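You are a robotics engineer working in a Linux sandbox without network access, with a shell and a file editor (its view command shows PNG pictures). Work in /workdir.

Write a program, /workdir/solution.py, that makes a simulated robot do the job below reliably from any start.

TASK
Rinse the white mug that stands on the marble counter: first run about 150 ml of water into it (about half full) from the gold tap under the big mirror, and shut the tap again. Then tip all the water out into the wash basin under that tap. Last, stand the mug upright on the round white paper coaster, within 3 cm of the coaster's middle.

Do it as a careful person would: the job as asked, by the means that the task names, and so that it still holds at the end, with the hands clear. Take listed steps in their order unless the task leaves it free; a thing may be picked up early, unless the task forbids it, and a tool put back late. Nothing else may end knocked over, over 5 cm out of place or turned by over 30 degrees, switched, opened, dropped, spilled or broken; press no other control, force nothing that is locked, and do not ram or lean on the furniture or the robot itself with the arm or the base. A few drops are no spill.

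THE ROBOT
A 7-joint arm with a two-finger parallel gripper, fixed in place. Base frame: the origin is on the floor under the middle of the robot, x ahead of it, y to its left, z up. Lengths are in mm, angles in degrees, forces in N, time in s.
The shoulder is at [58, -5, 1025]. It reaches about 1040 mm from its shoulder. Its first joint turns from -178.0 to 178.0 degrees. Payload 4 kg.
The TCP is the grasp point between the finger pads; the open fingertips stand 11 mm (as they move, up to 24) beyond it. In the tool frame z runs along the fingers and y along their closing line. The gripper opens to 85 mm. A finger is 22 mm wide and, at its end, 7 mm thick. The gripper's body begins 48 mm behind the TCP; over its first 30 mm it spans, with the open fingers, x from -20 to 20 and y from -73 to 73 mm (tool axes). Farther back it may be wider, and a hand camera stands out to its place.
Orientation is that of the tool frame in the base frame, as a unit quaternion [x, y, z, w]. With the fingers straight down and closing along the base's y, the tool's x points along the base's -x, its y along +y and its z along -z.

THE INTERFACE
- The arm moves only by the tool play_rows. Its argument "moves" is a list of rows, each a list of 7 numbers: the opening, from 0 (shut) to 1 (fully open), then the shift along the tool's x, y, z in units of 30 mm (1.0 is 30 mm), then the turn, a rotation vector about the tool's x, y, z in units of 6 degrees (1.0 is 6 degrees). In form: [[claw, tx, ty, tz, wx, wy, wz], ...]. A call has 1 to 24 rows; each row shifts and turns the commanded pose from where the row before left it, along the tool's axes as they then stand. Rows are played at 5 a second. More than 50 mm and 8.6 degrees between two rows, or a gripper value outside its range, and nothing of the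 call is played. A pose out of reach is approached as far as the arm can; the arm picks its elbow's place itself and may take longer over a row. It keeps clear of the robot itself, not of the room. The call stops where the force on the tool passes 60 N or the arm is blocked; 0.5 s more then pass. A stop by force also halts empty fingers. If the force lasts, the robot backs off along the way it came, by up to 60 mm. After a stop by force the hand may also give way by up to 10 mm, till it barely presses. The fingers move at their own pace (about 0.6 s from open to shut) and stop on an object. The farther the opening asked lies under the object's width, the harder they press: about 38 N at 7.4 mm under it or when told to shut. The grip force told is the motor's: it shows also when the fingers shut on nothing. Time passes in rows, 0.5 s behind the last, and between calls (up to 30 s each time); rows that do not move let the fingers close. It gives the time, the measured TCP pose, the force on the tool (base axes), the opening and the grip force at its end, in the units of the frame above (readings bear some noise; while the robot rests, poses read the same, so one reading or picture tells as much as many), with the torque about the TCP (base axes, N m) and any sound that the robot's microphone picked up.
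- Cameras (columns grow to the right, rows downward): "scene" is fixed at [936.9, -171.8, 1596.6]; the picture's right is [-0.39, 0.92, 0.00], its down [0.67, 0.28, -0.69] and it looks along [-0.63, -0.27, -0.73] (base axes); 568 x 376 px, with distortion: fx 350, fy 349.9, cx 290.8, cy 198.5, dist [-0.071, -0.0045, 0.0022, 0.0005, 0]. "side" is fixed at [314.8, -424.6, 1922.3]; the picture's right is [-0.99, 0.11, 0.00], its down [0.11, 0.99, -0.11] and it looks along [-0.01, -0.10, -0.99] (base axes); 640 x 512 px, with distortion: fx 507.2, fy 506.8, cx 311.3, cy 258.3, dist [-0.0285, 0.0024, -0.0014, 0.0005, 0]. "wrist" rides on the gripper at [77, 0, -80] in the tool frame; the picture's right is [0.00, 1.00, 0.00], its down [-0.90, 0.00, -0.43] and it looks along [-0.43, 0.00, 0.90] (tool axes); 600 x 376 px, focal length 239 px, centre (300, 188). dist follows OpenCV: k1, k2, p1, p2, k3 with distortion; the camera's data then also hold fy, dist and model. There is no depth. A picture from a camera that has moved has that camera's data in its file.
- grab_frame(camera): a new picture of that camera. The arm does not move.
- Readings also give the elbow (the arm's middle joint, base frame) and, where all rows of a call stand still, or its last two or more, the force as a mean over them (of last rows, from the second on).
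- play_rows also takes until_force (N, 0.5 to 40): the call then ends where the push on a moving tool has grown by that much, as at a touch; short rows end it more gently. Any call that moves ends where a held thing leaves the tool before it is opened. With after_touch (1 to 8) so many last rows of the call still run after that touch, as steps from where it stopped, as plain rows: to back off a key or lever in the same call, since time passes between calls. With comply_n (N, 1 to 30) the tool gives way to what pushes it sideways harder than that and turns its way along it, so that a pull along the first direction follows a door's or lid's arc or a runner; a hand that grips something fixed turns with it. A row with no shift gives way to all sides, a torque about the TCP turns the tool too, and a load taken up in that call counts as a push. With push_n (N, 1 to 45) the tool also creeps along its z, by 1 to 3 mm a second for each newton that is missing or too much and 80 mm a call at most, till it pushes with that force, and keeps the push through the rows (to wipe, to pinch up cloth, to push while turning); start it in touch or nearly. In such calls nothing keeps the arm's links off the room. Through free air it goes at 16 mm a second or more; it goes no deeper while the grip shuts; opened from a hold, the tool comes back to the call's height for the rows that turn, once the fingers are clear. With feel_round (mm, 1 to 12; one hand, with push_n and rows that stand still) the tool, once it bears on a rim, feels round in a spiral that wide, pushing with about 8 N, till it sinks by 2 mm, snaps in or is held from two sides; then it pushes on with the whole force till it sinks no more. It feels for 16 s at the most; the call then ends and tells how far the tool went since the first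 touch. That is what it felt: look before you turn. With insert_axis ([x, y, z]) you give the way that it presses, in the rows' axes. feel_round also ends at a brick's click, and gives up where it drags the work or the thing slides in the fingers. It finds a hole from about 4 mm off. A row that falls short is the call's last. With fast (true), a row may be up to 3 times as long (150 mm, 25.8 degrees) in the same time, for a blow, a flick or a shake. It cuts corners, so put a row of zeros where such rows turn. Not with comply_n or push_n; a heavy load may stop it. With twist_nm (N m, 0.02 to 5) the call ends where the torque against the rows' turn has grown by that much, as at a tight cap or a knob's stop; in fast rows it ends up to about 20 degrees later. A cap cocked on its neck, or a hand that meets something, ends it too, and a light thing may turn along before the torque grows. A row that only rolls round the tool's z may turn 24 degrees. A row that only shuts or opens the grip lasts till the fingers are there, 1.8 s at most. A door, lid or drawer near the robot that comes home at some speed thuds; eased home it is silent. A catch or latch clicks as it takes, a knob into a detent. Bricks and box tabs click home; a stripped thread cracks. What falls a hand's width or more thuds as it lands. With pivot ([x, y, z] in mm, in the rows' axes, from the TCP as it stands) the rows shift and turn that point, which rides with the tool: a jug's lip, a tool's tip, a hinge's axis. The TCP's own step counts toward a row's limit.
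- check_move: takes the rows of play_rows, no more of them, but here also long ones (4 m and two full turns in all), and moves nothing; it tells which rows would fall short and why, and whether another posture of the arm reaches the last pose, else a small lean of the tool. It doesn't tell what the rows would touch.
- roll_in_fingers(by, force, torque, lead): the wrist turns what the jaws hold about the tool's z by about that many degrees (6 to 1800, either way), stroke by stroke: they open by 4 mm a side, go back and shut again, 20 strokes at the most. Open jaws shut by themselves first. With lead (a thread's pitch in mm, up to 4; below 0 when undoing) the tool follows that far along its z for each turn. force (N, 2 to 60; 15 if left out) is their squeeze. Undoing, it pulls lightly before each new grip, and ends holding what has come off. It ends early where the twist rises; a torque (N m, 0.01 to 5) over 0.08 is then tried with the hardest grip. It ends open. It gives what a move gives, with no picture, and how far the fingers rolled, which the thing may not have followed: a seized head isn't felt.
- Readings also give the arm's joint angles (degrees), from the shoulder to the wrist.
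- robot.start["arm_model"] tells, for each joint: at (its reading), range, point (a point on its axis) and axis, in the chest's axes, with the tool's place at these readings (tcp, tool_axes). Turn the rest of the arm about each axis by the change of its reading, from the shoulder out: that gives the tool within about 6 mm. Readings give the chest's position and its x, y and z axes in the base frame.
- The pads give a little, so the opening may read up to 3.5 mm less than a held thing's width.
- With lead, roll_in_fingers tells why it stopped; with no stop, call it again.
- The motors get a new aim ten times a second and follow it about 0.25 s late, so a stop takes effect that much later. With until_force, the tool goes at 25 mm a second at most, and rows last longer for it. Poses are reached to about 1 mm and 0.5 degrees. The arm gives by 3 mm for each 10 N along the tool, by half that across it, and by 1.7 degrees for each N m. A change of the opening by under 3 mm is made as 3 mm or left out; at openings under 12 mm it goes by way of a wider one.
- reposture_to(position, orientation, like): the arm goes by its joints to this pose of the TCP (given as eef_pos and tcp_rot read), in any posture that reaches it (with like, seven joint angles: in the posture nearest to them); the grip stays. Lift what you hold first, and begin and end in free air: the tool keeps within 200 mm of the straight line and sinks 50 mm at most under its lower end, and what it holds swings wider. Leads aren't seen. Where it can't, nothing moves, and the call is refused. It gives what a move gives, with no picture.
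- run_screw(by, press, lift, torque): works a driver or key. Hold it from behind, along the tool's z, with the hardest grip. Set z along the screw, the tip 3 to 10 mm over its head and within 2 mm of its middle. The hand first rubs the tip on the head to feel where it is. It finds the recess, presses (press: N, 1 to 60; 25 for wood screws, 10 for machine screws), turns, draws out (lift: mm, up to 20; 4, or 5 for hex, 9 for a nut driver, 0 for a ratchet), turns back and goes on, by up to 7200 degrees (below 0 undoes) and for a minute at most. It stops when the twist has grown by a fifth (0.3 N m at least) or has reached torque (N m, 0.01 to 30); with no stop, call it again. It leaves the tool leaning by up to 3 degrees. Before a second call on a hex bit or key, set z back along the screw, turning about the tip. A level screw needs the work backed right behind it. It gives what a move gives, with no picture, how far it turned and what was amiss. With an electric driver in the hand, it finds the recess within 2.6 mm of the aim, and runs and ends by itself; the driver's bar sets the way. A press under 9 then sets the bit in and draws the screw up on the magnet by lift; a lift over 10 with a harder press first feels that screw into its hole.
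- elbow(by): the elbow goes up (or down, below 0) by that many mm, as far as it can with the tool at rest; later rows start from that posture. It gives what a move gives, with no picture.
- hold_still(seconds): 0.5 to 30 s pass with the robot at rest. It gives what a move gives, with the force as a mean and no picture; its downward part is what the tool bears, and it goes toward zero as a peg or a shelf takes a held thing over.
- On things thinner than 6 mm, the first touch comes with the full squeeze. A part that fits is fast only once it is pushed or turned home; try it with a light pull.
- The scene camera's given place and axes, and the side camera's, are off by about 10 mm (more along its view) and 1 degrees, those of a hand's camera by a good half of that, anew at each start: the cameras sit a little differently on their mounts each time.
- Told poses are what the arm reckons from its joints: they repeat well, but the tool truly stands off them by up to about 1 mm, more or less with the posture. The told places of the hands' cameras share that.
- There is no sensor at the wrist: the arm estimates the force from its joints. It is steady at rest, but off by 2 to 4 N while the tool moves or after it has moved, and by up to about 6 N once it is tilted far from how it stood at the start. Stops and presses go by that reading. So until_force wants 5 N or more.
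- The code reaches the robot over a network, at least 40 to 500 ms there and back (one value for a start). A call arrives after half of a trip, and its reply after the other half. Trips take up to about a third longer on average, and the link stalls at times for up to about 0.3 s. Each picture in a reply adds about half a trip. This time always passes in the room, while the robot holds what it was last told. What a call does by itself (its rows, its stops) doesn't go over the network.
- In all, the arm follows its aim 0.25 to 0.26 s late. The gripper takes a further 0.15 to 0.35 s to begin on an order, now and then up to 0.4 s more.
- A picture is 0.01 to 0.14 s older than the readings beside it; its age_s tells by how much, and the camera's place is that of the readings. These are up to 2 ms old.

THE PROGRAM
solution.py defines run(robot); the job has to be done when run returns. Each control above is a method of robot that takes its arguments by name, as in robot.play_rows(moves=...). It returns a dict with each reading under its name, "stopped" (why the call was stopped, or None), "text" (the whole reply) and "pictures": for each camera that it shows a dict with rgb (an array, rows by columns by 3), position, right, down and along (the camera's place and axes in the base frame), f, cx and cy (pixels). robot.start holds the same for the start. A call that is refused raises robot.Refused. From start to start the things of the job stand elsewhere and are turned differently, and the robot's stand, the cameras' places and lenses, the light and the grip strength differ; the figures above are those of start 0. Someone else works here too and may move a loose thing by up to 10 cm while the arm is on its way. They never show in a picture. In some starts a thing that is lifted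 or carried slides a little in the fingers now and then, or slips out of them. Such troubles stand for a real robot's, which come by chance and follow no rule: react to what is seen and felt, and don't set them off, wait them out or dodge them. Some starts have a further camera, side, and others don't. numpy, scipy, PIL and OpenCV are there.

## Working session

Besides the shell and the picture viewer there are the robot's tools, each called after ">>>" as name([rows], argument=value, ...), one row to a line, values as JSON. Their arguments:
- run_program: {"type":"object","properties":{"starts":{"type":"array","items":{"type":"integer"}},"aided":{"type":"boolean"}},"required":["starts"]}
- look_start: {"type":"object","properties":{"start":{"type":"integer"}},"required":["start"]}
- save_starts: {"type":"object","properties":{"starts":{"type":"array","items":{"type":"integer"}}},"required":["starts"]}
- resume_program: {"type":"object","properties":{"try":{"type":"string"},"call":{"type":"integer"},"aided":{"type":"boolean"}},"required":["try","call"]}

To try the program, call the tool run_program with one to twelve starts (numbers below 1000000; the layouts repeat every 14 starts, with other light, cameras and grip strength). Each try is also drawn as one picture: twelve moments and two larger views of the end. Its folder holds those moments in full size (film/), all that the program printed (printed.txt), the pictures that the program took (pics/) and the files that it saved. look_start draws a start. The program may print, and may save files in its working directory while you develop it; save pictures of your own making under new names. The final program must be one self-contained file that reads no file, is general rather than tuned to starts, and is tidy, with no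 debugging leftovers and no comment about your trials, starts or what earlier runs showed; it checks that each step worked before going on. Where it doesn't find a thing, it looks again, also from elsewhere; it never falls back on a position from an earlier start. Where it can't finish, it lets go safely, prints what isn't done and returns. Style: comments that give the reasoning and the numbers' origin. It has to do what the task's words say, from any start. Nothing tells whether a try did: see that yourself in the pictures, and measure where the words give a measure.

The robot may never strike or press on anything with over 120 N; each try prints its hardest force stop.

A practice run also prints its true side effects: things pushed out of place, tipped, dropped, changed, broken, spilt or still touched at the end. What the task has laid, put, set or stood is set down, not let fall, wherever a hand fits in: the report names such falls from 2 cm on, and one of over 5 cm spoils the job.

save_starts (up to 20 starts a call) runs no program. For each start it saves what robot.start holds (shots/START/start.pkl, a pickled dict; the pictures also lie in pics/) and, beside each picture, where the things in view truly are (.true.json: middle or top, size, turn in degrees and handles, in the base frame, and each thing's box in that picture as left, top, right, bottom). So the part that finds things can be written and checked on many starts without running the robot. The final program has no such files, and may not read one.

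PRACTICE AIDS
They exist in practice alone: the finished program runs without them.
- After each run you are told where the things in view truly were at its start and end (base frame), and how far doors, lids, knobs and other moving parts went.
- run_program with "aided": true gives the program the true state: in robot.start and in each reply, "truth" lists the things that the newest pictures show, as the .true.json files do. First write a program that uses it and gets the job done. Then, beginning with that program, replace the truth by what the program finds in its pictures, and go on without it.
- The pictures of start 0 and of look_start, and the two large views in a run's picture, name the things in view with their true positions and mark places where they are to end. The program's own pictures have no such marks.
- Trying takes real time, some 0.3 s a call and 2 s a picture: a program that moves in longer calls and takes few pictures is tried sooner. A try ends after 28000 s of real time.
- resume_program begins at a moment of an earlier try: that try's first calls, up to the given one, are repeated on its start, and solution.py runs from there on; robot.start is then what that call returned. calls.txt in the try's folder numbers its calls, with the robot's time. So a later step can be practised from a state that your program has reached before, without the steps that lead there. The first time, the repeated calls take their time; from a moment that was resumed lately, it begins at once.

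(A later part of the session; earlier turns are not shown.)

```bash
cd /workdir && for s in 0 4 8; do echo == $s; cut -c1-150 runs/014_start$s/trace.txt | sed -n '/^[0-9.]* DROP/,$p' | grep -v "TRUE [ck]" | sed 's/ F \[[^]]*\]//' | sed -n '/see_held/,$p' | head -$([ $s = 4 ] && echo 120 || echo 28); done
```

```text
== 0
62.8 > see_held 
62.8    TRUE #8 mug [ 94.2 -29.  820.5] h1 tilt 1
62.8    find_held_rim #8 [ 95.8 -29.5 821.9] 
62.8    held-nominal (f,s,u) [-1.5  0.3 -0.5] w 78.1
65.0 play_ 6 [ 88.9 -26.6 799.9] az160 w 78.1 36.1 q [-148, 107, -94, 79, 46, 54, 72]  
66.7 play_ 5 [ 14.9   1.  799.9] az160 w 78.1 35.9 q [-141, 107, -94, 79, 49, 46, 67]  
68.0 play_ 1 [ 15.3   0.9 800.7] az160 w 85.1 0.0 q [-141, 107, -94, 79, 49, 46, 67]  
70.8 hold_ 0 [ 15.3   0.7 800.1] az160 w 85.1 0.1 q [-141, 107, -94, 79, 49, 46, 67]  
70.8 > search_mug 
72.5 play_ 5 [  15.5 -111.1  800.4] az160 w 85.1 0.2 q [-154, 105, -85, 102, 53, 36, 60]  
75.0 play_ 9 [  14.9 -110.5 1100.3] az160 w 85.1 0.0 q [-152, 77, -108, 97, 36, 48, 41]  
81.3 repos 0 [  60.  -149.8 1100.2] az160 w 85.1 0.0 q [-106, 17, 1, 87, -36, 77, 95]  
81.3    TRUE #9 mug [ 21.4   0.8 776.5] h8 tilt 24 centre [ 40.   3. 729.] handle [ 92.  11. 715.]
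81.3    find_mug #9 None 
81.3    find_lying_mug #9 None votes 0.33
83.7 repos 0 [ 170.4 -190.3 1100. ] az141 w 85.1 0.1 q [-119, 10, 3, 96, -37, 73, 93]  
83.7    TRUE #10 mug [ 21.4   0.8 776.5] h8 tilt 24 centre [ 40.   3. 729.] handle [ 92.  11. 715.]
83.7    find_mug #10 None 
83.7    find_lying_mug #10 None votes 0.38
87.3 repos 0 [-130.8 -170.  1099.8] az155 w 85.1 0.1 q [-81, 11, -1, 96, -38, 55, 72]  
87.3    TRUE #11 mug [ 21.4   0.8 776.5] h8 tilt 24 centre [ 40.   3. 729.] handle [ 92.  11. 715.]
87.3    find_mug #11 None 
87.3    find_lying_mug #11 None votes 0.32
91.1 repos 0 [-380.2 -170.  1099.8] az155 w 85.1 0.0 q [-49, 25, 0, 76, -21, 46, 35]  
91.1    TRUE #12 mug [ 21.4   0.8 776.5] h8 tilt 24 centre [ 40.   3. 729.] handle [ 92.  11. 715.]
91.1    find_mug #12 None 
91.1    find_lying_mug #12 None votes 0.32
96.2 repos 0 [-480.1 -300.2 1100.7] az140 w 85.1 0.1 q [-24, 25, 1, 76, 13, 43, -21]  
== 4
63.2 > see_held 
63.2    TRUE #8 mug [ -61.  -131.3  850.5] h-0 tilt 0
63.2    find_held_rim #8 [ -59.9 -130.5  851.8] 
63.2    held-nominal (f,s,u) [-1.1 -0.3  1.3] w 78.5
67.9 play_ 16 [ -58.5 -131.3  826.8] az160 w 78.5 25.0 q [-107, 57, -33, 104, 99, -25, -136]  
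69.2 play_ 1 [ -58.4 -131.3  827.7] az160 w 85.2 0.0 q [-107, 57, -33, 104, 99, -25, -137]  
72.1 hold_ 0 [ -58.2 -131.4  827.4] az160 w 85.2 0.0 q [-107, 57, -33, 104, 99, -25, -137]  
72.1 > search_mug 
76.1 play_ 9 [ -58.3 -132.7 1085. ] az160 w 85.2 0.0 q [-46, 36, 65, 94, 91, -86, -175]  
76.1 ! search_mug a pose was out of reach
76.1 > search_mug 
81.1 repos 0 [  60.  -150.  1100.3] az160 w 85.2 0.0 q [-88, 22, 6, 80, 142, -72, -96]  
81.1    TRUE #9 mug [-166.3 -154.8  758.5] h-74 tilt 89 centre [-161. -173.  711.] handle [-155. -222.  687.]
81.1    find_mug #9 None 
81.1    find_lying_mug #9 [-168.9 -157.8  719. ] az16 votes 0.74
84.2 repos 0 [ 170.2 -189.8 1100.5] az140 w 85.2 0.1 q [-101, 11, 4, 95, 143, -64, -101]  
84.2    TRUE #10 mug [-166.3 -154.8  758.5] h-74 tilt 89 centre [-161. -173.  711.] handle [-155. -222.  687.]
84.2    find_mug #10 None 
84.2 > stand_up [-168.9 -157.8  719. ] az16
84.2 > move_mug [-168.9 -157.8  719. ] az16 [  26. -128.  719.] az-165
99.6 repos 0 [  40.4  -96.9 1099.5] az-164 w 85.2 0.1 q [-89, 48, -4, 30, -27, 107, 96]  
102.5 play_ 10 [-111.7 -141.4  825.9] az-164 w 85.2 0.1 q [-76, 55, -6, 70, -30, 59, 105]  
102.5    TRUE #11 mug [-166.3 -154.8  758.5] h-74 tilt 89 centre [-161. -173.  711.] handle [-155. -222.  687.]
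102.5    find_mug #11 None 
102.5    find_lying_mug #11 [-166.8 -158.5  719. ] az16 votes 0.86
104.9 play_ 4 [-138.5 -150.2  773.5] az-163 w 85.2 0.0 q [-74, 59, -7, 71, -31, 53, 106]  
108.2 play_ 7 [-167.3 -158.7  721.5] az-163 w 85.2 0.0 q [-71, 64, -7, 70, -33, 48, 107]  
110.2 play_ 1 [-167.1 -158.4  722.3] az-164 w 78.5 24.5 q [-71, 64, -7, 70, -33, 48, 107]  
115.9 play_ 24 [  26.  -127.4  746.7] az131 w 78.5 24.5 q [-100, 54, -32, 108, -69, -9, 108]  
121.6 play_ 24 [  25.4 -128.4  746.5] az15 w 78.5 25.0 q [-75, 70, -42, 69, -113, -82, 36]  
122.6 play_ 1 [  25.7 -128.2  746.9] az15 w 78.5 24.7 q [-75, 69, -42, 69, -113, -82, 36]  
124.1 play_ 3 [  25.8 -127.9  734.3] az15 w 78.5 24.7 q [-75, 71, -41, 69, -112, -81, 36]  
126.0 play_ 2 [  26.5 -127.8  721.5] az15 w 78.5 24.7 q [-74, 72, -40, 69, -112, -80, 35] stopped in row 2: the force on the tool c
127.3 play_ 1 [  25.3 -127.5  722. ] az15 w 85.2 0.0 q [-74, 72, -40, 68, -112, -80, 35]  
129.6 play_ 7 [ -29.  -142.   818.1] az15 w 85.2 0.0 q [-69, 65, -43, 62, -118, -90, 39]  
132.6 play_ 9 [ -29.2 -141.9 1100.4] az15 w 85.2 0.0 q [-58, 52, -32, 27, -126, -117, 70]  
144.6 repos 0 [   6.5 -133.1 1099.8] az-165 w 85.2 0.2 q [-68, 40, 3, 39, -2, 101, 86]  
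147.1 play_ 8 [   6.8 -133.4  849.1] az-165 w 85.2 0.1 q [-69, 46, 1, 74, -1, 60, 85]  
147.1    TRUE #12 mug [  24.9 -130.8  758.5] h105 tilt 89 centre [  20. -112.  711.] handle [ 15. -63. 687.]
147.1    find_mug #12 None 
147.1    find_lying_mug #12 [  26.3 -127.1  719. ] az14 votes 0.54
150.3 play_ 8 [ -50.8 -147.   781.9] az15 w 85.2 0.0 q [-38, 72, 21, 50, 20, 82, 56]  
154.5 play_ 8 [   3.6 -133.1  724.9] az14 w 85.2 0.0 q [-41, 74, 21, 58, 21, 72, 54]  
156.5 play_ 1 [   3.2 -133.3  725.3] az14 w 77.2 24.9 q [-41, 74, 21, 58, 21, 72, 54]  
156.5    TRUE #13 mug [  24.9 -129.8  758.5] h105 tilt 89 centre [  20. -111.  711.] handle [ 15. -63. 687.]
162.6 play_ 23 [ -13.4 -138.2  776. ] az-166 w 77.2 24.7 q [-103, 66, -30, 73, -20, 56, 116]  
162.6    TRUE #14 mug [ -18.5 -139.7  801.5] h131 tilt 179 centre [ -31. -125.  754.] handle [-66. -85. 747.]
162.6    find_held_rim #14 [ -21.2 -140.1  794.6] 
162.6 > set_down [ -55. -120.  775.] -165.600
165.0 play_ 4 [ -49.2 -118.5  775.7] az-165 w 77.2 24.7 q [-99, 68, -29, 67, -20, 58, 112]  
165.0 > see_held 
165.0    TRUE #15 mug [ -54.5 -120.6  801.5] h131 tilt 179 centre [ -67. -106.  754.] handle [-102.  -65.  746.]
165.0    find_held_rim #15 [ -57.  -120.4  794.2] 
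165.0    held-nominal (f,s,u) [ 5.  -0.1 -5.4] w 77.2
167.1 play_ 3 [ -46.9 -117.8  768.6] az-166 w 77.2 24.4 q [-99, 69, -29, 67, -20, 57, 113]  
168.8 play_ 2 [ -46.7 -117.8  750.2] az-165 w 77.2 24.3 q [-99, 71, -29, 66, -20, 56, 114]  
170.8 play_ 1 [ -46.5 -117.9  750.1] az-165 w 85.2 0.1 q [-99, 71, -29, 66, -20, 57, 114]  
173.1 play_ 7 [ 29.3 -97.5 828.1] az-165 w 85.2 0.0 q [-105, 66, -28, 61, -19, 70, 112]  
173.1 > take 
173.1 > inspect 
174.8 play_ 3 [  29.9 -109.9  828.3] az-165 w 85.2 0.1 q [-106, 64, -29, 65, -19, 68, 113]  
177.5 play_ 9 [  30.2 -109.3 1100.2] az-165 w 85.2 0.0 q [-102, 50, -30, 41, -22, 98, 93]  
189.7 repos 0 [  28.6 -149.4 1099.6] az160 w 85.2 0.0 q [-92, 21, 1, 87, 131, -66, -88]  
192.1 play_ 7 [  28.8 -150.   916.2] az160 w 85.2 0.1 q [-94, 35, -1, 103, 116, -48, -58]  
192.1    TRUE #16 mug [ -51.5 -119.7  775.5] h131 tilt 180 centre [ -64. -105.  728.] handle [-99. -65. 720.]
192.1    find_mug #16 None 
192.1 ! inspect the mug is not where it was
192.1 ! take the mug is not where it was
192.1 > search_mug 
195.1 play_ 7 [  29.  -150.2 1100.8] az160 w 85.2 0.1 q [-90, 21, 4, 87, 130, -67, -87]  
196.8 repos 0 [  60.2 -149.7 1100.1] az160 w 85.2 0.0 q [-89, 22, 5, 80, 143, -71, -97]  
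196.8    TRUE #17 mug [ -51.5 -119.7  775.5] h131 tilt 180 centre [ -64. -105.  728.] handle [-99. -65. 720.]
196.8    find_mug #17 None 
196.8    find_lying_mug #17 None votes 0.34
199.7 repos 0 [ 170.6 -190.6 1099.5] az140 w 85.2 0.1 q [-102, 11, 4, 95, 143, -64, -101]  
199.7    TRUE #18 mug [ -51.5 -119.7  775.5] h131 tilt 180 centre [ -64. -105.  728.] handle [-99. -65. 720.]
199.7    find_mug #18 None 
199.7    find_lying_mug #18 [ -63.9 -115.2  719. ] az154 votes 0.48
199.7 > stand_up [ -63.9 -115.2  719. ] az154
199.7 > move_mug [ -63.9 -115.2  719. ] az154 [  26. -128.  719.] az-165
213.0 repos 0 [  27.5 -158.9 1099.5] az154 w 85.2 0.1 q [-77, 25, 0, 66, -12, 80, 53]  
215.7 play_ 9 [ -36.1 -129.1  837.7] az154 w 85.2 0.0 q [-72, 44, -2, 84, -14, 42, 55]  
215.7    TRUE #19 mug [ -51.5 -119.7  775.5] h131 tilt 180 centre [ -64. -105.  728.] handle [-99. -65. 720.]
215.7    find_mug #19 None 
215.7    find_lying_mug #19 [ -56.9 -114.6  719. ] az0 votes 0.42
218.5 play_ 6 [ -41.3 -114.4  779.8] az-179 w 85.2 0.1 q [-78, 54, -10, 74, -9, 48, 78]  
220.1 play_ 6 [ -42.7 -113.9  774.8] az-179 w 85.2 0.1 q [-78, 55, -10, 74, -9, 47, 78] stopped in row 2: the force on the tool cha
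221.1 play_ 1 [ -42.7 -114.   774.9] az-179 w 85.2 0.1 q [-78, 55, -10, 74, -9, 47, 78]  
223.5 play_ 7 [ -14.2 -114.8  882.2] az180 w 85.2 0.0 q [-81, 46, -10, 72, -8, 59, 78]  
223.5 ! move_mug the mug did not come between the fingers
223.5 ! stand_up the mug did not come between the fingers
223.5 ! search_mug the mug did not come between the fingers
223.5 > search_mug 
225.7 play_ 7 [ -14.8 -116.6 1100.5] az179 w 85.2 0.0 q [-79, 39, -9, 42, -8, 94, 72]  
228.6 repos 0 [  59.5 -150.5 1100.5] az160 w 85.2 0.1 q [-92, 22, 1, 80, -36, 71, 82]  
228.6    TRUE #20 mug [ -52.5 -119.7  775.5] h131 tilt 180 centre [ -65. -105.  728.] handle [-100.  -64.  720.]
228.6    find_mug #20 None 
228.6    find_lying_mug #20 None votes 0.37
231.3 repos 0 [ 170.3 -189.9 1100. ] az140 w 85.2 0.0 q [-102, 11, 3, 95, -36, 63, 79]  
231.3    TRUE #21 mug [ -52.5 -119.7  775.5] h131 tilt 180 centre [ -65. -105.  728.] handle [-100.  -64.  720.]
231.3    find_mug #21 None 
231.3    find_lying_mug #21 [ -66.9 -114.9  719. ] az156 votes 0.47
231.3 > stand_up [ -66.9 -114.9  719. ] az156
231.3 > move_mug [ -66.9 -114.9  719. ] az156 [  26. -128.  719.] az-165
235.4 repos 0 [  25.2 -156.4 1100. ] az156 w 85.2 0.1 q [-77, 26, 1, 65, -12, 80, 55]  
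238.2 play_ 9 [ -38.4 -127.6  837.9] az156 w 85.2 0.0 q [-72, 44, -1, 84, -15, 43, 57]  
238.2    TRUE #22 mug [ -52.5 -119.7  775.5] h131 tilt 180 centre [ -65. -105.  728.] handle [-100.  -64.  720.]
238.2    find_mug #22 None 
238.2    find_lying_mug #22 None votes 0.42
238.2 ! move_mug the mug does not lie where it seemed to
238.2 ! stand_up the mug does not lie where it seemed to
238.2 ! search_mug the mug does not lie where it seemed to
238.2 > park 
241.3 play_ 8 [ -38.8 -127.9 1100.3] az156 w 85.2 0.1 q [-70, 33, 2, 54, -12, 84, 48]  
== 8
62.2 > see_held 
62.2    TRUE #8 mug [ -61.6 -131.7  850.5] h0 tilt 0
62.2    find_held_rim #8 [ -59.5 -129.6  850.4] 
62.2    held-nominal (f,s,u) [-0.2 -0.5  0.8] w 78.3
66.4 play_ 16 [ -57.1 -130.6  825.3] az160 w 78.3 33.4 q [-28, 49, 20, 117, 113, -74, -114]  
67.7 play_ 1 [ -57.2 -130.4  825.2] az160 w 85.1 0.1 q [-28, 49, 20, 117, 113, -74, -114]  
70.3 hold_ 0 [ -57.2 -130.5  825. ] az160 w 85.1 0.0 q [-28, 49, 20, 117, 113, -74, -114]  
70.3 > search_mug 
72.8 play_ 9 [ -57.  -130.5 1099.8] az160 w 85.1 0.1 q [-23, 17, 24, 103, 126, -95, -155]  
78.4 repos 0 [  59.5 -149.9 1099.8] az160 w 85.1 0.0 q [-42, 17, 4, 86, 148, -93, -61]  
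78.4    TRUE #9 mug [ -98.6 -152.7  774.5] h-93 tilt 0
78.4    find_mug #9 [ -97.9 -152.5  775. ] 
78.4 > take 
78.4 > inspect 
80.2 repos 0 [ -15.5 -183.1 1100.2] az160 w 85.1 0.0 q [-44, 11, 3, 101, 140, -92, -56]  
82.3 play_ 7 [ -15.5 -182.5  916. ] az160 w 85.1 0.0 q [-45, 28, 1, 118, 136, -66, -33]  
82.3    TRUE #10 mug [ -98.6 -152.7  774.5] h-93 tilt 0
82.3    find_mug #10 [ -98.  -151.9  775. ] 
82.3    find_handle #10 None 
84.0 play_ 3 [ -15.4 -182.4  916.1] az160 w 85.1 0.0 q [-45, 28, 1, 118, 136, -66, -33]  
84.0    TRUE #11 mug [ -98.6 -152.7  774.5] h-93 tilt 0
84.0    find_mug #11 [ -98.1 -151.8  775. ] 
84.0    find_handle #11 None 
85.8 play_ 4 [ -22.  -195.9  916. ] az150 w 85.1 0.1 q [-48, 24, 3, 127, 129, -61, -31]  
85.8    TRUE #12 mug [ -98.6 -152.7  774.5] h-93 tilt 0
85.8    find_mug #12 [ -98. -152.  775.] 
85.8    find_handle #12 None 
88.4 play_ 8 [ -11.6 -137.3  915.9] az-170 w 85.1 0.0 q [-37, 40, -4, 92, 151, -82, -34]  
```

```bash
cd /workdir && ls dev runs && wc -l dev/p*.py && cat dev/p1_head.py dev/p2_view.py
```

```text
dev:
base.py
build.sh
e1.py
e2.py
e3.py
e4.py
e5.py
fits.pkl
geo.py
kin.py
lib.py
mont.py
mounts.pkl
old_p7_v1.txt
p1_head.py
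p2_view.py
p3_room.py
p4_fit.py
p5_things.py
p6_arm.py
p7_job.py
show.py
sum_rough.py
t_bundle.py
t_drain.py
t_find.py
t_fit.py
t_rim.py
t_rough.py
t_run.py
t_x.py
y_drop.py
z_debug.py

runs:
002_start1
003_start12
004_start12
005_start12
006_start12
007_start0
007_start12
007_start8
008_start1
008_start16
008_start22
008_start25
008_start3
008_start5
008_start7
008_start9
012_start0
012_start12
013_start1
013_start10
013_start11
013_start13
013_start2
013_start3
013_start4
013_start5
013_start6
013_start7
013_start8
013_start9
014_start0
014_start4
014_start8
   53 dev/p1_head.py
  178 dev/p2_view.py
   86 dev/p3_room.py
   70 dev/p4_fit.py
  225 dev/p5_things.py
  134 dev/p6_arm.py
  621 dev/p7_job.py
 1367 total
"""Rinse the white mug under the gold tap and stand it on the paper coaster.

The plug in the drain stands on edge right under the tap, so the mug cannot be
stood there. With one hand the order is therefore: open the tap, hold the mug in
the stream, stand it aside in the basin, shut the tap, take the mug again, tip
it out and stand it on the coaster.

Places are given in the room's frame, which is found anew from the pictures:
its origin is on the floor under the basin, x runs to the right along the
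counter, y toward the mirror and z up. Lengths are in mm, angles in degrees.
"""
import cv2
import numpy as np
from scipy.ndimage import maximum_filter
from scipy.optimize import least_squares
from scipy.spatial.transform import Rotation

UP = np.array([0.0, 0.0, 1.0])

# The build of the washstand, triangulated from wrist pictures to about 1 mm.
COUNTER = 820.0                          # top of the marble
SEAM = 800.7                             # dark line where the basin meets the marble
FLOOR = 680.0                            # flat bottom of the basin
FRONT_Y = -368.3                         # front edge of the counter
JOINT_X = 372.0                          # dark joint between two slabs
OPENING = (-256.7, 256.7, -255.0, 77.0)  # cut-out for the basin: x from, to, y from, to
DRAIN, DRAIN_RADIUS = np.array([-4.5, -20.0, 678.0]), 20.9
KNOB = np.array([111.0, 174.0, 881.0])   # square, 50 mm wide; opens anticlockwise
STREAM = np.array([11.0, 2.0, 0.0])      # the water falls straight down here
SPOUT_TOP = 1000.0

# What the hand and the mug must keep out of: x from, to, y from, to, z from, to.
SOLIDS = np.array([
    (-2000, -240, FRONT_Y, 300, 0, COUNTER),  # the counter around the basin,
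    (240, 2000, FRONT_Y, 300, 0, COUNTER),    # with its walls' inward slope added
    (-240, 240, FRONT_Y, -243, 0, COUNTER),
    (-240, 240, 65, 300, 0, COUNTER),
    (-632, -334, 38, 290, 0, 925),            # bamboo box with its drawer knob
    (-12, 32, -17, 200, 930, SPOUT_TOP)])     # spout

# Where loose things can stand: x from, to, y from, to.
COUNTER_AREA = (-820, -270, -370, 40)
BASIN_AREA = (-210, 210, -215, 35)

# The mug and the coaster, measured in the same way.
MUG_HEIGHT = 95.0
MUG_WIDTH = 78.0     # as the fingers read it
MOUTH, OUTER = 36.5, 40.0  # inner and outer radius of the rim
BORE, DEPTH = 34.0, 86.0  # inner radius lower down, and the bottom's depth under the rim
HANDLE_REACH = 77.0  # from the mug's axis
COASTER = 49.0       # radius

WATER = 150.0        # ml, as asked


# ---------------------------------------------------------------- geometry

def turn_z(degrees):
    return Rotation.from_euler('z', degrees, degrees=True).as_matrix()


def turn_by(vector):
    return Rotation.from_rotvec(vector, degrees=True).as_matrix()


def wrap(degrees):
    return (degrees + 180.0) % 360.0 - 180.0


def azimuth_of(vector):
    return np.degrees(np.arctan2(vector[1], vector[0]))


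def heading(degrees):
    """Level unit vector(s) at an azimuth."""
    a = np.radians(degrees)
    return np.stack([np.cos(a), np.sin(a), np.zeros_like(a)], -1)


class Pose:
    """A position p and axes R (columns), both given in an outer frame."""

    def __init__(self, p, R):
        self.p, self.R = np.array(p, float), np.array(R, float)

    def outer(self, points):
        return np.asarray(points, float) @ self.R.T + self.p

    def inner(self, points):
        return (np.asarray(points, float) - self.p) @ self.R

    def __matmul__(self, other):
        return Pose(self.outer(other.p), self.R @ other.R)

    def inverse(self):
        return Pose(-self.R.T @ self.p, self.R.T)

    def shifted(self, by):
        return Pose(self.p + by, self.R)

    def back(self, by):
        """Drawn back along its own z: for the hand, along the fingers."""
        return self.shifted(-by * self.R[:, 2])

    def turn_to(self, other):
        """The rotation vector to another pose, in this one's axes."""
        return Rotation.from_matrix(self.R.T @ other.R).as_rotvec(degrees=True)


UNMOVED = Pose(np.zeros(3), np.eye(3))
HALF_TURN = Pose(np.zeros(3), turn_z(180))


def hand_pose(p, azimuth, dip, roll=0.0):
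    """Fingers along an azimuth and dipped under the level; unrolled, they
    close level and the camera is on top."""
    ahead, d = heading(azimuth), np.radians(dip)
    z = ahead * np.cos(d) - UP * np.sin(d)
    x = ahead * np.sin(d) + UP * np.cos(d)
    return Pose(p, np.column_stack([x, np.cross(z, x), z]) @ turn_z(roll))


# ---------------------------------------------------------------- pictures

class View:
    """A picture and the pose of its camera.

    It is kept as logarithms, so that differences do not depend on the light:
    `light` is the brightness and `warmth` is red over blue. Marble is warm,
    gold is warmer, and the mug and the coaster are much less so.
    """

    def __init__(self, picture, tool=None):
        rgb = cv2.GaussianBlur(picture['rgb'].astype(np.float32), (0, 0), 0.7)
        log = np.log(rgb + 8.0)
        self.light = log.mean(2)
        self.warmth = cv2.GaussianBlur(log[..., 0] - log[..., 2], (0, 0), 0.8)
        axes = [picture[key] for key in ('right', 'down', 'along')]
        self.camera = Pose(picture['position'], np.column_stack(axes))
        self.focal = np.array([picture['f'], picture.get('fy', picture['f'])])
        self.centre = np.array([picture['cx'], picture['cy']])
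        self.dist = picture.get('dist')
        self.tool = tool
        # The fingers fill two wedges in the lower part of a wrist picture.
        self.free = np.ones(self.light.shape, np.uint8)
        if tool is not None:
            v, u = np.indices(self.free.shape)
            aside = np.abs(u - self.centre[0])
            self.free[(v > 222) & (aside > 45) & (aside < 135 + 1.7 * (v - 222))] = 0

    def hide(self, points):
        """Leave out the part of the picture that a convex body covers."""
        pixels = self.project(points)
        hull = cv2.convexHull(np.clip(pixels[pixels[:, 0] > -1e4], -3000, 3000).astype(np.int32))
        cv2.fillConvexPoly(self.free, hull, 0)

    def project(self, points, camera=None):
        local = (camera or self.camera).inner(points)
        xy = local[..., :2] / np.maximum(local[..., 2:], 1.0)
        if self.dist is not None:
            k1, k2, p1, p2, k3 = self.dist
            x, y = xy[..., 0], xy[..., 1]
            r = np.minimum(x * x + y * y, 2.0)  # the model folds back far outside the picture
            gain = 1 + r * (k1 + r * (k2 + r * k3))
            xy = np.stack([x * gain + 2 * p1 * x * y + p2 * (r + 2 * x * x),
                           y * gain + 2 * p2 * x * y + p1 * (r + 2 * y * y)], -1)
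        return np.where(local[..., 2:] > 1.0, self.centre + self.focal * xy, -1e4)

    def sample(self, image, pixels, masked=True):
        """Values at a 2-d array of pixels; NaN outside the picture and on the fingers."""
        pixels = np.clip(pixels, -1e4, 1e4).astype(np.float32)
        values = cv2.remap(image, pixels, None, cv2.INTER_LINEAR, borderValue=np.nan)
        if masked:
            values[cv2.remap(self.free, pixels, None, cv2.INTER_NEAREST) == 0] = np.nan
        return values

    def plan(self, image, z, xs, ys):
        """The picture as seen from straight above, true to scale at the height z."""
        x, y = np.meshgrid(xs, ys)
        return self.sample(image, self.project(np.stack([x, y, np.full(x.shape, z)], -1)))

    def around(self, image, centre, inner, outer):
        """The median over a level ring between two radii; NaN if it is out of sight."""
        values = self.sample(image, self.project([ring(centre, r) for r in np.linspace(inner, outer, 4)]))
        values = values[np.isfinite(values)]
        return np.median(values) if values.size > 16 else np.nan

    def edges(self, pixels, normals, reach, kind='step', masked=True):
        """Search along each normal for an edge: its offset in pixels and its contrast.

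        A 'step' gets lighter along the normal, a 'line' is thin and dark, and
        at 'either' or 'warmth' the brightness or the colour changes either way.
        """
        steps = np.arange(-reach - 3.0, reach + 3.1, 0.5)
        where = pixels[:, None] + steps[None, :, None] * normals[:, None]
        if kind == 'warmth':
            profile = self.sample(self.warmth, where, masked)
        else:  # on a linear scale: logarithms would pull an edge to its dark side
            profile = np.exp(self.sample(self.light, where, masked))
            profile /= profile.mean(1, keepdims=True)
        if kind == 'line':
            response = np.minimum(profile[:, :-8], profile[:, 8:]) - profile[:, 4:-4]
        else:
            response = profile[:, 6:-2] - profile[:, 2:-6]
        response = np.nan_to_num(response if kind in ('step', 'line') else np.abs(response))
        rows = np.arange(len(pixels))
        k = np.argmax(response[:, 1:-1], 1) + 1
        before, peak, after = (response[rows, k + i] for i in (-1, 0, 1))
        bend = before - 2 * peak + after
        offset = steps[k + 4] + 0.25 * (before - after) / np.minimum(bend, -1e-6)
        return offset, np.where((peak >= before) & (peak >= after), peak, 0.0)


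def line(a, b, count):
    return np.linspace(np.array(a, float), np.array(b, float), count)


def ring(centre, radius, count=48):
    """A level circle; it runs clockwise, so its outside is on the left."""
    return centre + radius * heading(np.linspace(360, 0, count, endpoint=False))


def arc(radius, start, end, count):
    return radius * heading(np.linspace(start, end, count))


def left_normals(pixels):
    """Unit normals of a curve in a picture, toward its left side."""
    along = np.gradient(pixels, axis=0)
    along /= np.linalg.norm(along, axis=1, keepdims=True) + 1e-9
    return np.column_stack([along[:, 1], -along[:, 0]])
```

```bash
cd /workdir && cat dev/p5_things.py
```

```text
# ---------------------------------------------------------------- mug, coaster and water

STEP = 2.0  # mm per cell of the plans in which circles are sought


def cells(area, margin):
    return (np.arange(area[0] - margin, area[1] + margin, STEP),
            np.arange(area[2] - margin, area[3] + margin, STEP))


def ring_votes(plan, inner, outer, full, least, signed=True):
    """For each cell as a centre: the share of a circle where the plan's value at
    the outer radius exceeds the one at the inner radius by `full`. Hidden parts
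    are left out, as long as the share `least` of the circle is in sight."""
    votes, seen = np.zeros_like(plan), np.zeros_like(plan)
    for way in heading(np.arange(0, 360, 12))[:, :2]:
        a, b = (cv2.warpAffine(plan, np.column_stack([np.eye(2), way * r / STEP]), plan.shape[::-1],
                               flags=cv2.INTER_LINEAR | cv2.WARP_INVERSE_MAP, borderValue=np.nan)
                for r in (inner, outer))
        votes += np.nan_to_num(np.clip((b - a if signed else np.abs(b - a)) / full, -0.5, 1))
        seen += np.isfinite(b - a)
    return votes / np.maximum(seen, 30 * least)


def peaks(score, xs, ys, z, count=8):
    """The places of a score's highest local maxima, best first."""
    j, i = np.nonzero(score == maximum_filter(score, 5))
    order = np.argsort(-score[j, i])[:count]
    return [(np.array([xs[i[k]], ys[j[k]], z]), score[j[k], i[k]]) for k in order]


def fit_curves(view, curves, axes, reaches, masked=True):
    """Shift curves, each given as (points, kind of edge), along `axes` until they lie
    on edges. Returns the shift and the share of the points that match."""
    points, axes = np.vstack([curve for curve, _ in curves]), np.array(axes, float)
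    x = np.zeros(len(axes))
    for reach in reaches:
        parts = []
        for curve, kind in curves:
            pixels = view.project(curve + x @ axes)
            across = left_normals(pixels)
            offset, contrast = view.edges(pixels, across, reach, kind, masked)
            parts.append((pixels + offset[:, None] * across, across, contrast > (0.015 if kind == 'warmth' else 0.03)))
        found, across, seen = (np.concatenate(part) for part in zip(*parts))

        def misfit(x):
            return ((view.project(points + x @ axes) - found) * across).sum(1) * seen

        fit = least_squares(misfit, x, loss='cauchy', f_scale=max(0.6, reach / 4))
        x = fit.x
    return x @ axes, np.mean(seen & (np.abs(fit.fun) < reaches[-1] / 2))


LEVEL = np.eye(3)[:2]


def find_mug(view, area, ground):
    """The middle of the rim of the mug, standing on the given ground, or None.

    The rim is a light ring round a darker inside, and that inside is greyer
    than what lies around. Glasses have the marble's colour, and the coaster
    is as light inside as at its edge.
    """
    xs, ys = cells(area, 40)
    z = ground + MUG_HEIGHT
    score = ring_votes(view.plan(view.light, z, xs, ys), MOUTH - 4, MOUTH + 2, 0.1, 1.0)
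    best, best_share = None, 0.6
    for centre, votes in peaks(score, xs, ys, z):
        if votes > 0.5:
            shift, share = fit_curves(view, [(ring(centre, MOUTH, 72), 'step')], LEVEL, (4, 2.5))
            centre = centre + shift
            greyer = view.around(view.warmth, centre, 50, 62) - view.around(view.warmth, centre, 16, 32)
            darker = view.around(view.light, centre, 38, 39) - view.around(view.light, centre, 16, 32)
            if share > best_share and greyer > 0.04 and darker > 0.12:
                best, best_share = centre, share
    return best


def find_handle(view, rim):
    """The azimuth of the mug's handle, or None. From above, it is a bar 14 mm
    wide, as light as the rim and greyer than the ground on both its sides."""
    azimuths = np.arange(0, 360, 3.0)
    out, aside = heading(azimuths)[:, None], heading(azimuths + 90)[:, None]
    bar = rim - 14 * UP + np.arange(50, 70, 2.0)[:, None] * out
    left, middle, right = (view.project(bar + d * aside) for d in (13, 0, -13))
    grey = view.sample(view.warmth, middle)
    sides = [np.clip((view.sample(view.warmth, side) - grey) / 0.06, -1, 1) for side in (left, right)]
    alike = ((view.sample(view.light, middle) > view.around(view.light, rim, 38, 39) - 0.25)
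             & (grey < view.around(view.warmth, rim, 37, 38) + 0.05))
    score = np.nan_to_num(np.minimum(*sides) * alike).mean(1)
    score = sum(np.roll(score, k) for k in (-1, 0, 1)) / 3
    return azimuths[np.argmax(score)] if score.max() > 0.3 else None


def find_coaster(view, area):
    """The middle of the bare coaster, or None: a sharp-edged disc on the counter,
    greyer than the marble and, but for its print, no darker."""
    xs, ys = cells(area, 55)
    warmth, light = (view.plan(image, COUNTER, xs, ys) for image in (view.warmth, view.light))
    # The floor and the wooden box are far warmer or darker than marble; their edges don't count.
    marble = view.plan(view.warmth, COUNTER, *cells(COUNTER_AREA, -40))
    other = (np.abs(warmth - np.nanmedian(np.append(marble, 0.4))) > 0.25) | (ys < FRONT_Y + 6)[:, None]
    other = cv2.dilate(other.astype(np.uint8), np.ones((5, 5))) > 0
    warmth[other] = light[other] = np.nan
    score = (ring_votes(warmth, COASTER - 4, COASTER + 5, 0.04, 0.6)
             + ring_votes(light, COASTER - 1.5, COASTER + 3.5, 0.08, 0.6, signed=False)) / 2
    for centre, votes in peaks(score, xs, ys, COUNTER):
        darker = view.around(view.light, centre, 56, 64) - view.around(view.light, centre, 10, 38)
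        if votes > 0.72 and darker < 0.2:  # it gets about 0.9; glasses and shadows 0.6 at most
            return centre
    return None


def find_coaster_under(view, rim):
    """The middle of the coaster under the mug, or None. A third of its edge shows
    round the mug's foot; unlike a shadow's, that edge is sharp."""
    centres = rim - MUG_HEIGHT * UP + lattice(np.arange(-24.0, 25), np.arange(-24.0, 25), [0])
    inner, outer, beyond = (view.project(ring(np.zeros(3), COASTER + r, 72) + centres[:, None]) for r in (-2, 2, 5))
    a, b, c = (view.sample(view.light, pixels) for pixels in (inner, outer, beyond))
    greyer = view.sample(view.warmth, beyond) - view.sample(view.warmth, inner)
    votes = (np.clip((np.abs(b - a) - np.abs(c - b)) / 0.04, -0.5, 1) + np.clip(greyer / 0.03, -0.5, 1)) / 2
    votes = np.nansum(votes, 1) / np.maximum(np.isfinite(votes).sum(1), 22)
    return centres[np.argmax(votes)] if votes.max() > 0.8 else None


def lattice(*axes):
    return np.stack(np.meshgrid(*axes), -1).reshape(-1, 3)


def find_held_rim(view, expected):
    """The middle of the rim of the mug between the fingers, or None.

    `expected` is the mug's frame, x pointing away from the palm. The near part of
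    the rim is in the hand's shadow. The rest is lighter than the inside, and
    greyer or lighter than what is behind it. Its apparent size gives its distance.
    """
    shifts = lattice(np.arange(-20, 21, 1.5), np.arange(-6, 7, 1.5), np.arange(-28, 9, 2.0)) @ expected.R.T
    inside, rim, outside = (view.project(expected.outer(arc(r, 115, -115, 36)) + shifts[:, None])
                            for r in (MOUTH - 2, MOUTH + 1.5, MOUTH + 5))

    def rim_over(image, other):
        return view.sample(image, rim, False) - view.sample(image, other, False)

    apart = np.maximum(rim_over(view.light, outside) / 0.15, -rim_over(view.warmth, outside) / 0.08)
    votes = np.nan_to_num(np.clip(np.minimum(rim_over(view.light, inside) / 0.15, apart), -0.5, 1)).mean(1)
    frame = expected.shifted(shifts[np.argmax(votes)])
    curves = [(arc(MOUTH, 70, -70, 40), 'step'),
              (arc(OUTER, 120, 80, 20), 'either'), (arc(OUTER, -80, -120, 20), 'either')]
    shift, share = fit_curves(view, [(frame.outer(points), kind) for points, kind in curves],
                              np.eye(3), (6, 4, 3), masked=False)
    return frame.p + shift if votes.max() > 0.4 and share > 0.55 else None


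def find_water(view, rim):
    """The ml of water in the upright mug, seen from above; 0 if none shows.
    Water is bluer than the dry wall, and its edge tells how deep it lies."""
    centres = rim + lattice(np.arange(-6, 7, 1.5), np.arange(-6, 7, 1.5), -np.arange(6, DEPTH - 4, 2.0))
    water, wall = (view.sample(view.warmth, view.project(ring(np.zeros(3), r) + centres[:, None]), False)
                   for r in (BORE - 1.5, BORE + 1.5))
    votes = np.nan_to_num(np.clip((wall - water) / 0.06, -0.5, 1)).mean(1)
    if votes.max() < 0.5:
        return 0.0
    centre = centres[np.argmax(votes)]
    shift, _ = fit_curves(view, [(ring(centre, BORE, 72), 'warmth')], np.eye(3), (3, 2), masked=False)
    return np.pi * BORE ** 2 * (DEPTH - (rim - centre - shift)[2]) / 1000


def lying_outline(eye, middles, azimuth, grown):
    """For mugs lying along an azimuth, their bodies grown by some mm:
    the points that form each one's outline for an eye."""
    axis, radius, half = heading(azimuth), MUG_WIDTH / 2 + grown, MUG_HEIGHT / 2 + grown
    along = (eye - middles) @ axis
    toward = eye - middles - along[:, None] * axis
    distance = np.linalg.norm(toward, axis=1, keepdims=True)
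    toward /= distance
    grazing = np.arccos(radius / distance)
    spread = np.linspace(-0.8, 0.8, 8)
    angles, lengths = [], []
    for end in (-1, 1):
        # Where the eye sees an end's face, the far half of that circle is the outline.
        face = (end * along > half)[:, None]
        angles += [np.where(face, np.pi + spread * (np.pi - grazing), spread * grazing), end * grazing + 0 * spread]
        lengths += [end * half + 0 * spread, spread * half]
    angles, lengths = np.hstack(angles)[..., None], np.concatenate(lengths)[:, None]
    return (middles[:, None] + lengths * axis
            + radius * (np.cos(angles) * toward[:, None] + np.sin(angles) * np.cross(axis, toward)[:, None]))


def find_lying_mug(view, area, ground):
    """The level frame of a mug on its side (origin in the body's middle, x along
    its axis), or None. Its outline is greyer inside than outside."""
    middles = lattice(np.arange(area[0], area[1], 7.0), np.arange(area[2], area[3], 7.0), [ground + MUG_WIDTH / 2])
    azimuths = np.arange(0, 180, 12.0)
    for slack in (7, 3, 1.5):
        votes = []
        for azimuth in azimuths:
            inside, outside = (view.sample(view.warmth, view.project(lying_outline(view.camera.p, middles, azimuth, by)))
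                               for by in (-slack, slack))
            votes.append(np.nan_to_num(np.clip((outside - inside) / (0.1 + slack / 100), -0.5, 1)).mean(1))
        k, i = np.unravel_index(np.argmax(votes), np.shape(votes))
        middle, azimuth = middles[i], azimuths[k]
        near = np.linspace(-slack, slack, 9) * 1.2
        middles, azimuths = middle + lattice(near, near, [0]), azimuth + 2 * near
    DEBUG.append(np.max(votes))
    return Pose(middle, turn_z(azimuth)) if np.max(votes) > 0.42 else None


DEBUG = []


def stream_contrast(view):
    """How much bluer the bluest upright line under the spout is than both its sides."""
    pixels = view.project(line(STREAM + 918 * UP, STREAM + 870 * UP, 30))
    across = left_normals(pixels)[:, None] * np.arange(-13.0, 14.0)[:, None]
    warmth = view.sample(view.warmth, pixels[:, None] + across, False)
    return np.median(np.minimum(warmth[:, :-12], warmth[:, 12:]) - warmth[:, 6:-6], 0).max()


def hide_mug(view, mug, handle):
    """Leave the mug, which is round and grey like the coaster, out of a view.
    `mug` has its origin in the middle of the rim and z along the axis."""
    view.hide(mug.outer(np.vstack([ring(np.zeros(3), OUTER + 2, 16), ring(-MUG_HEIGHT * UP, OUTER - 1, 16)])))
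    view.hide(mug.outer(lattice([OUTER, HANDLE_REACH + 2], [-9, 9], [-10, -72]) @ turn_z(handle).T))
```

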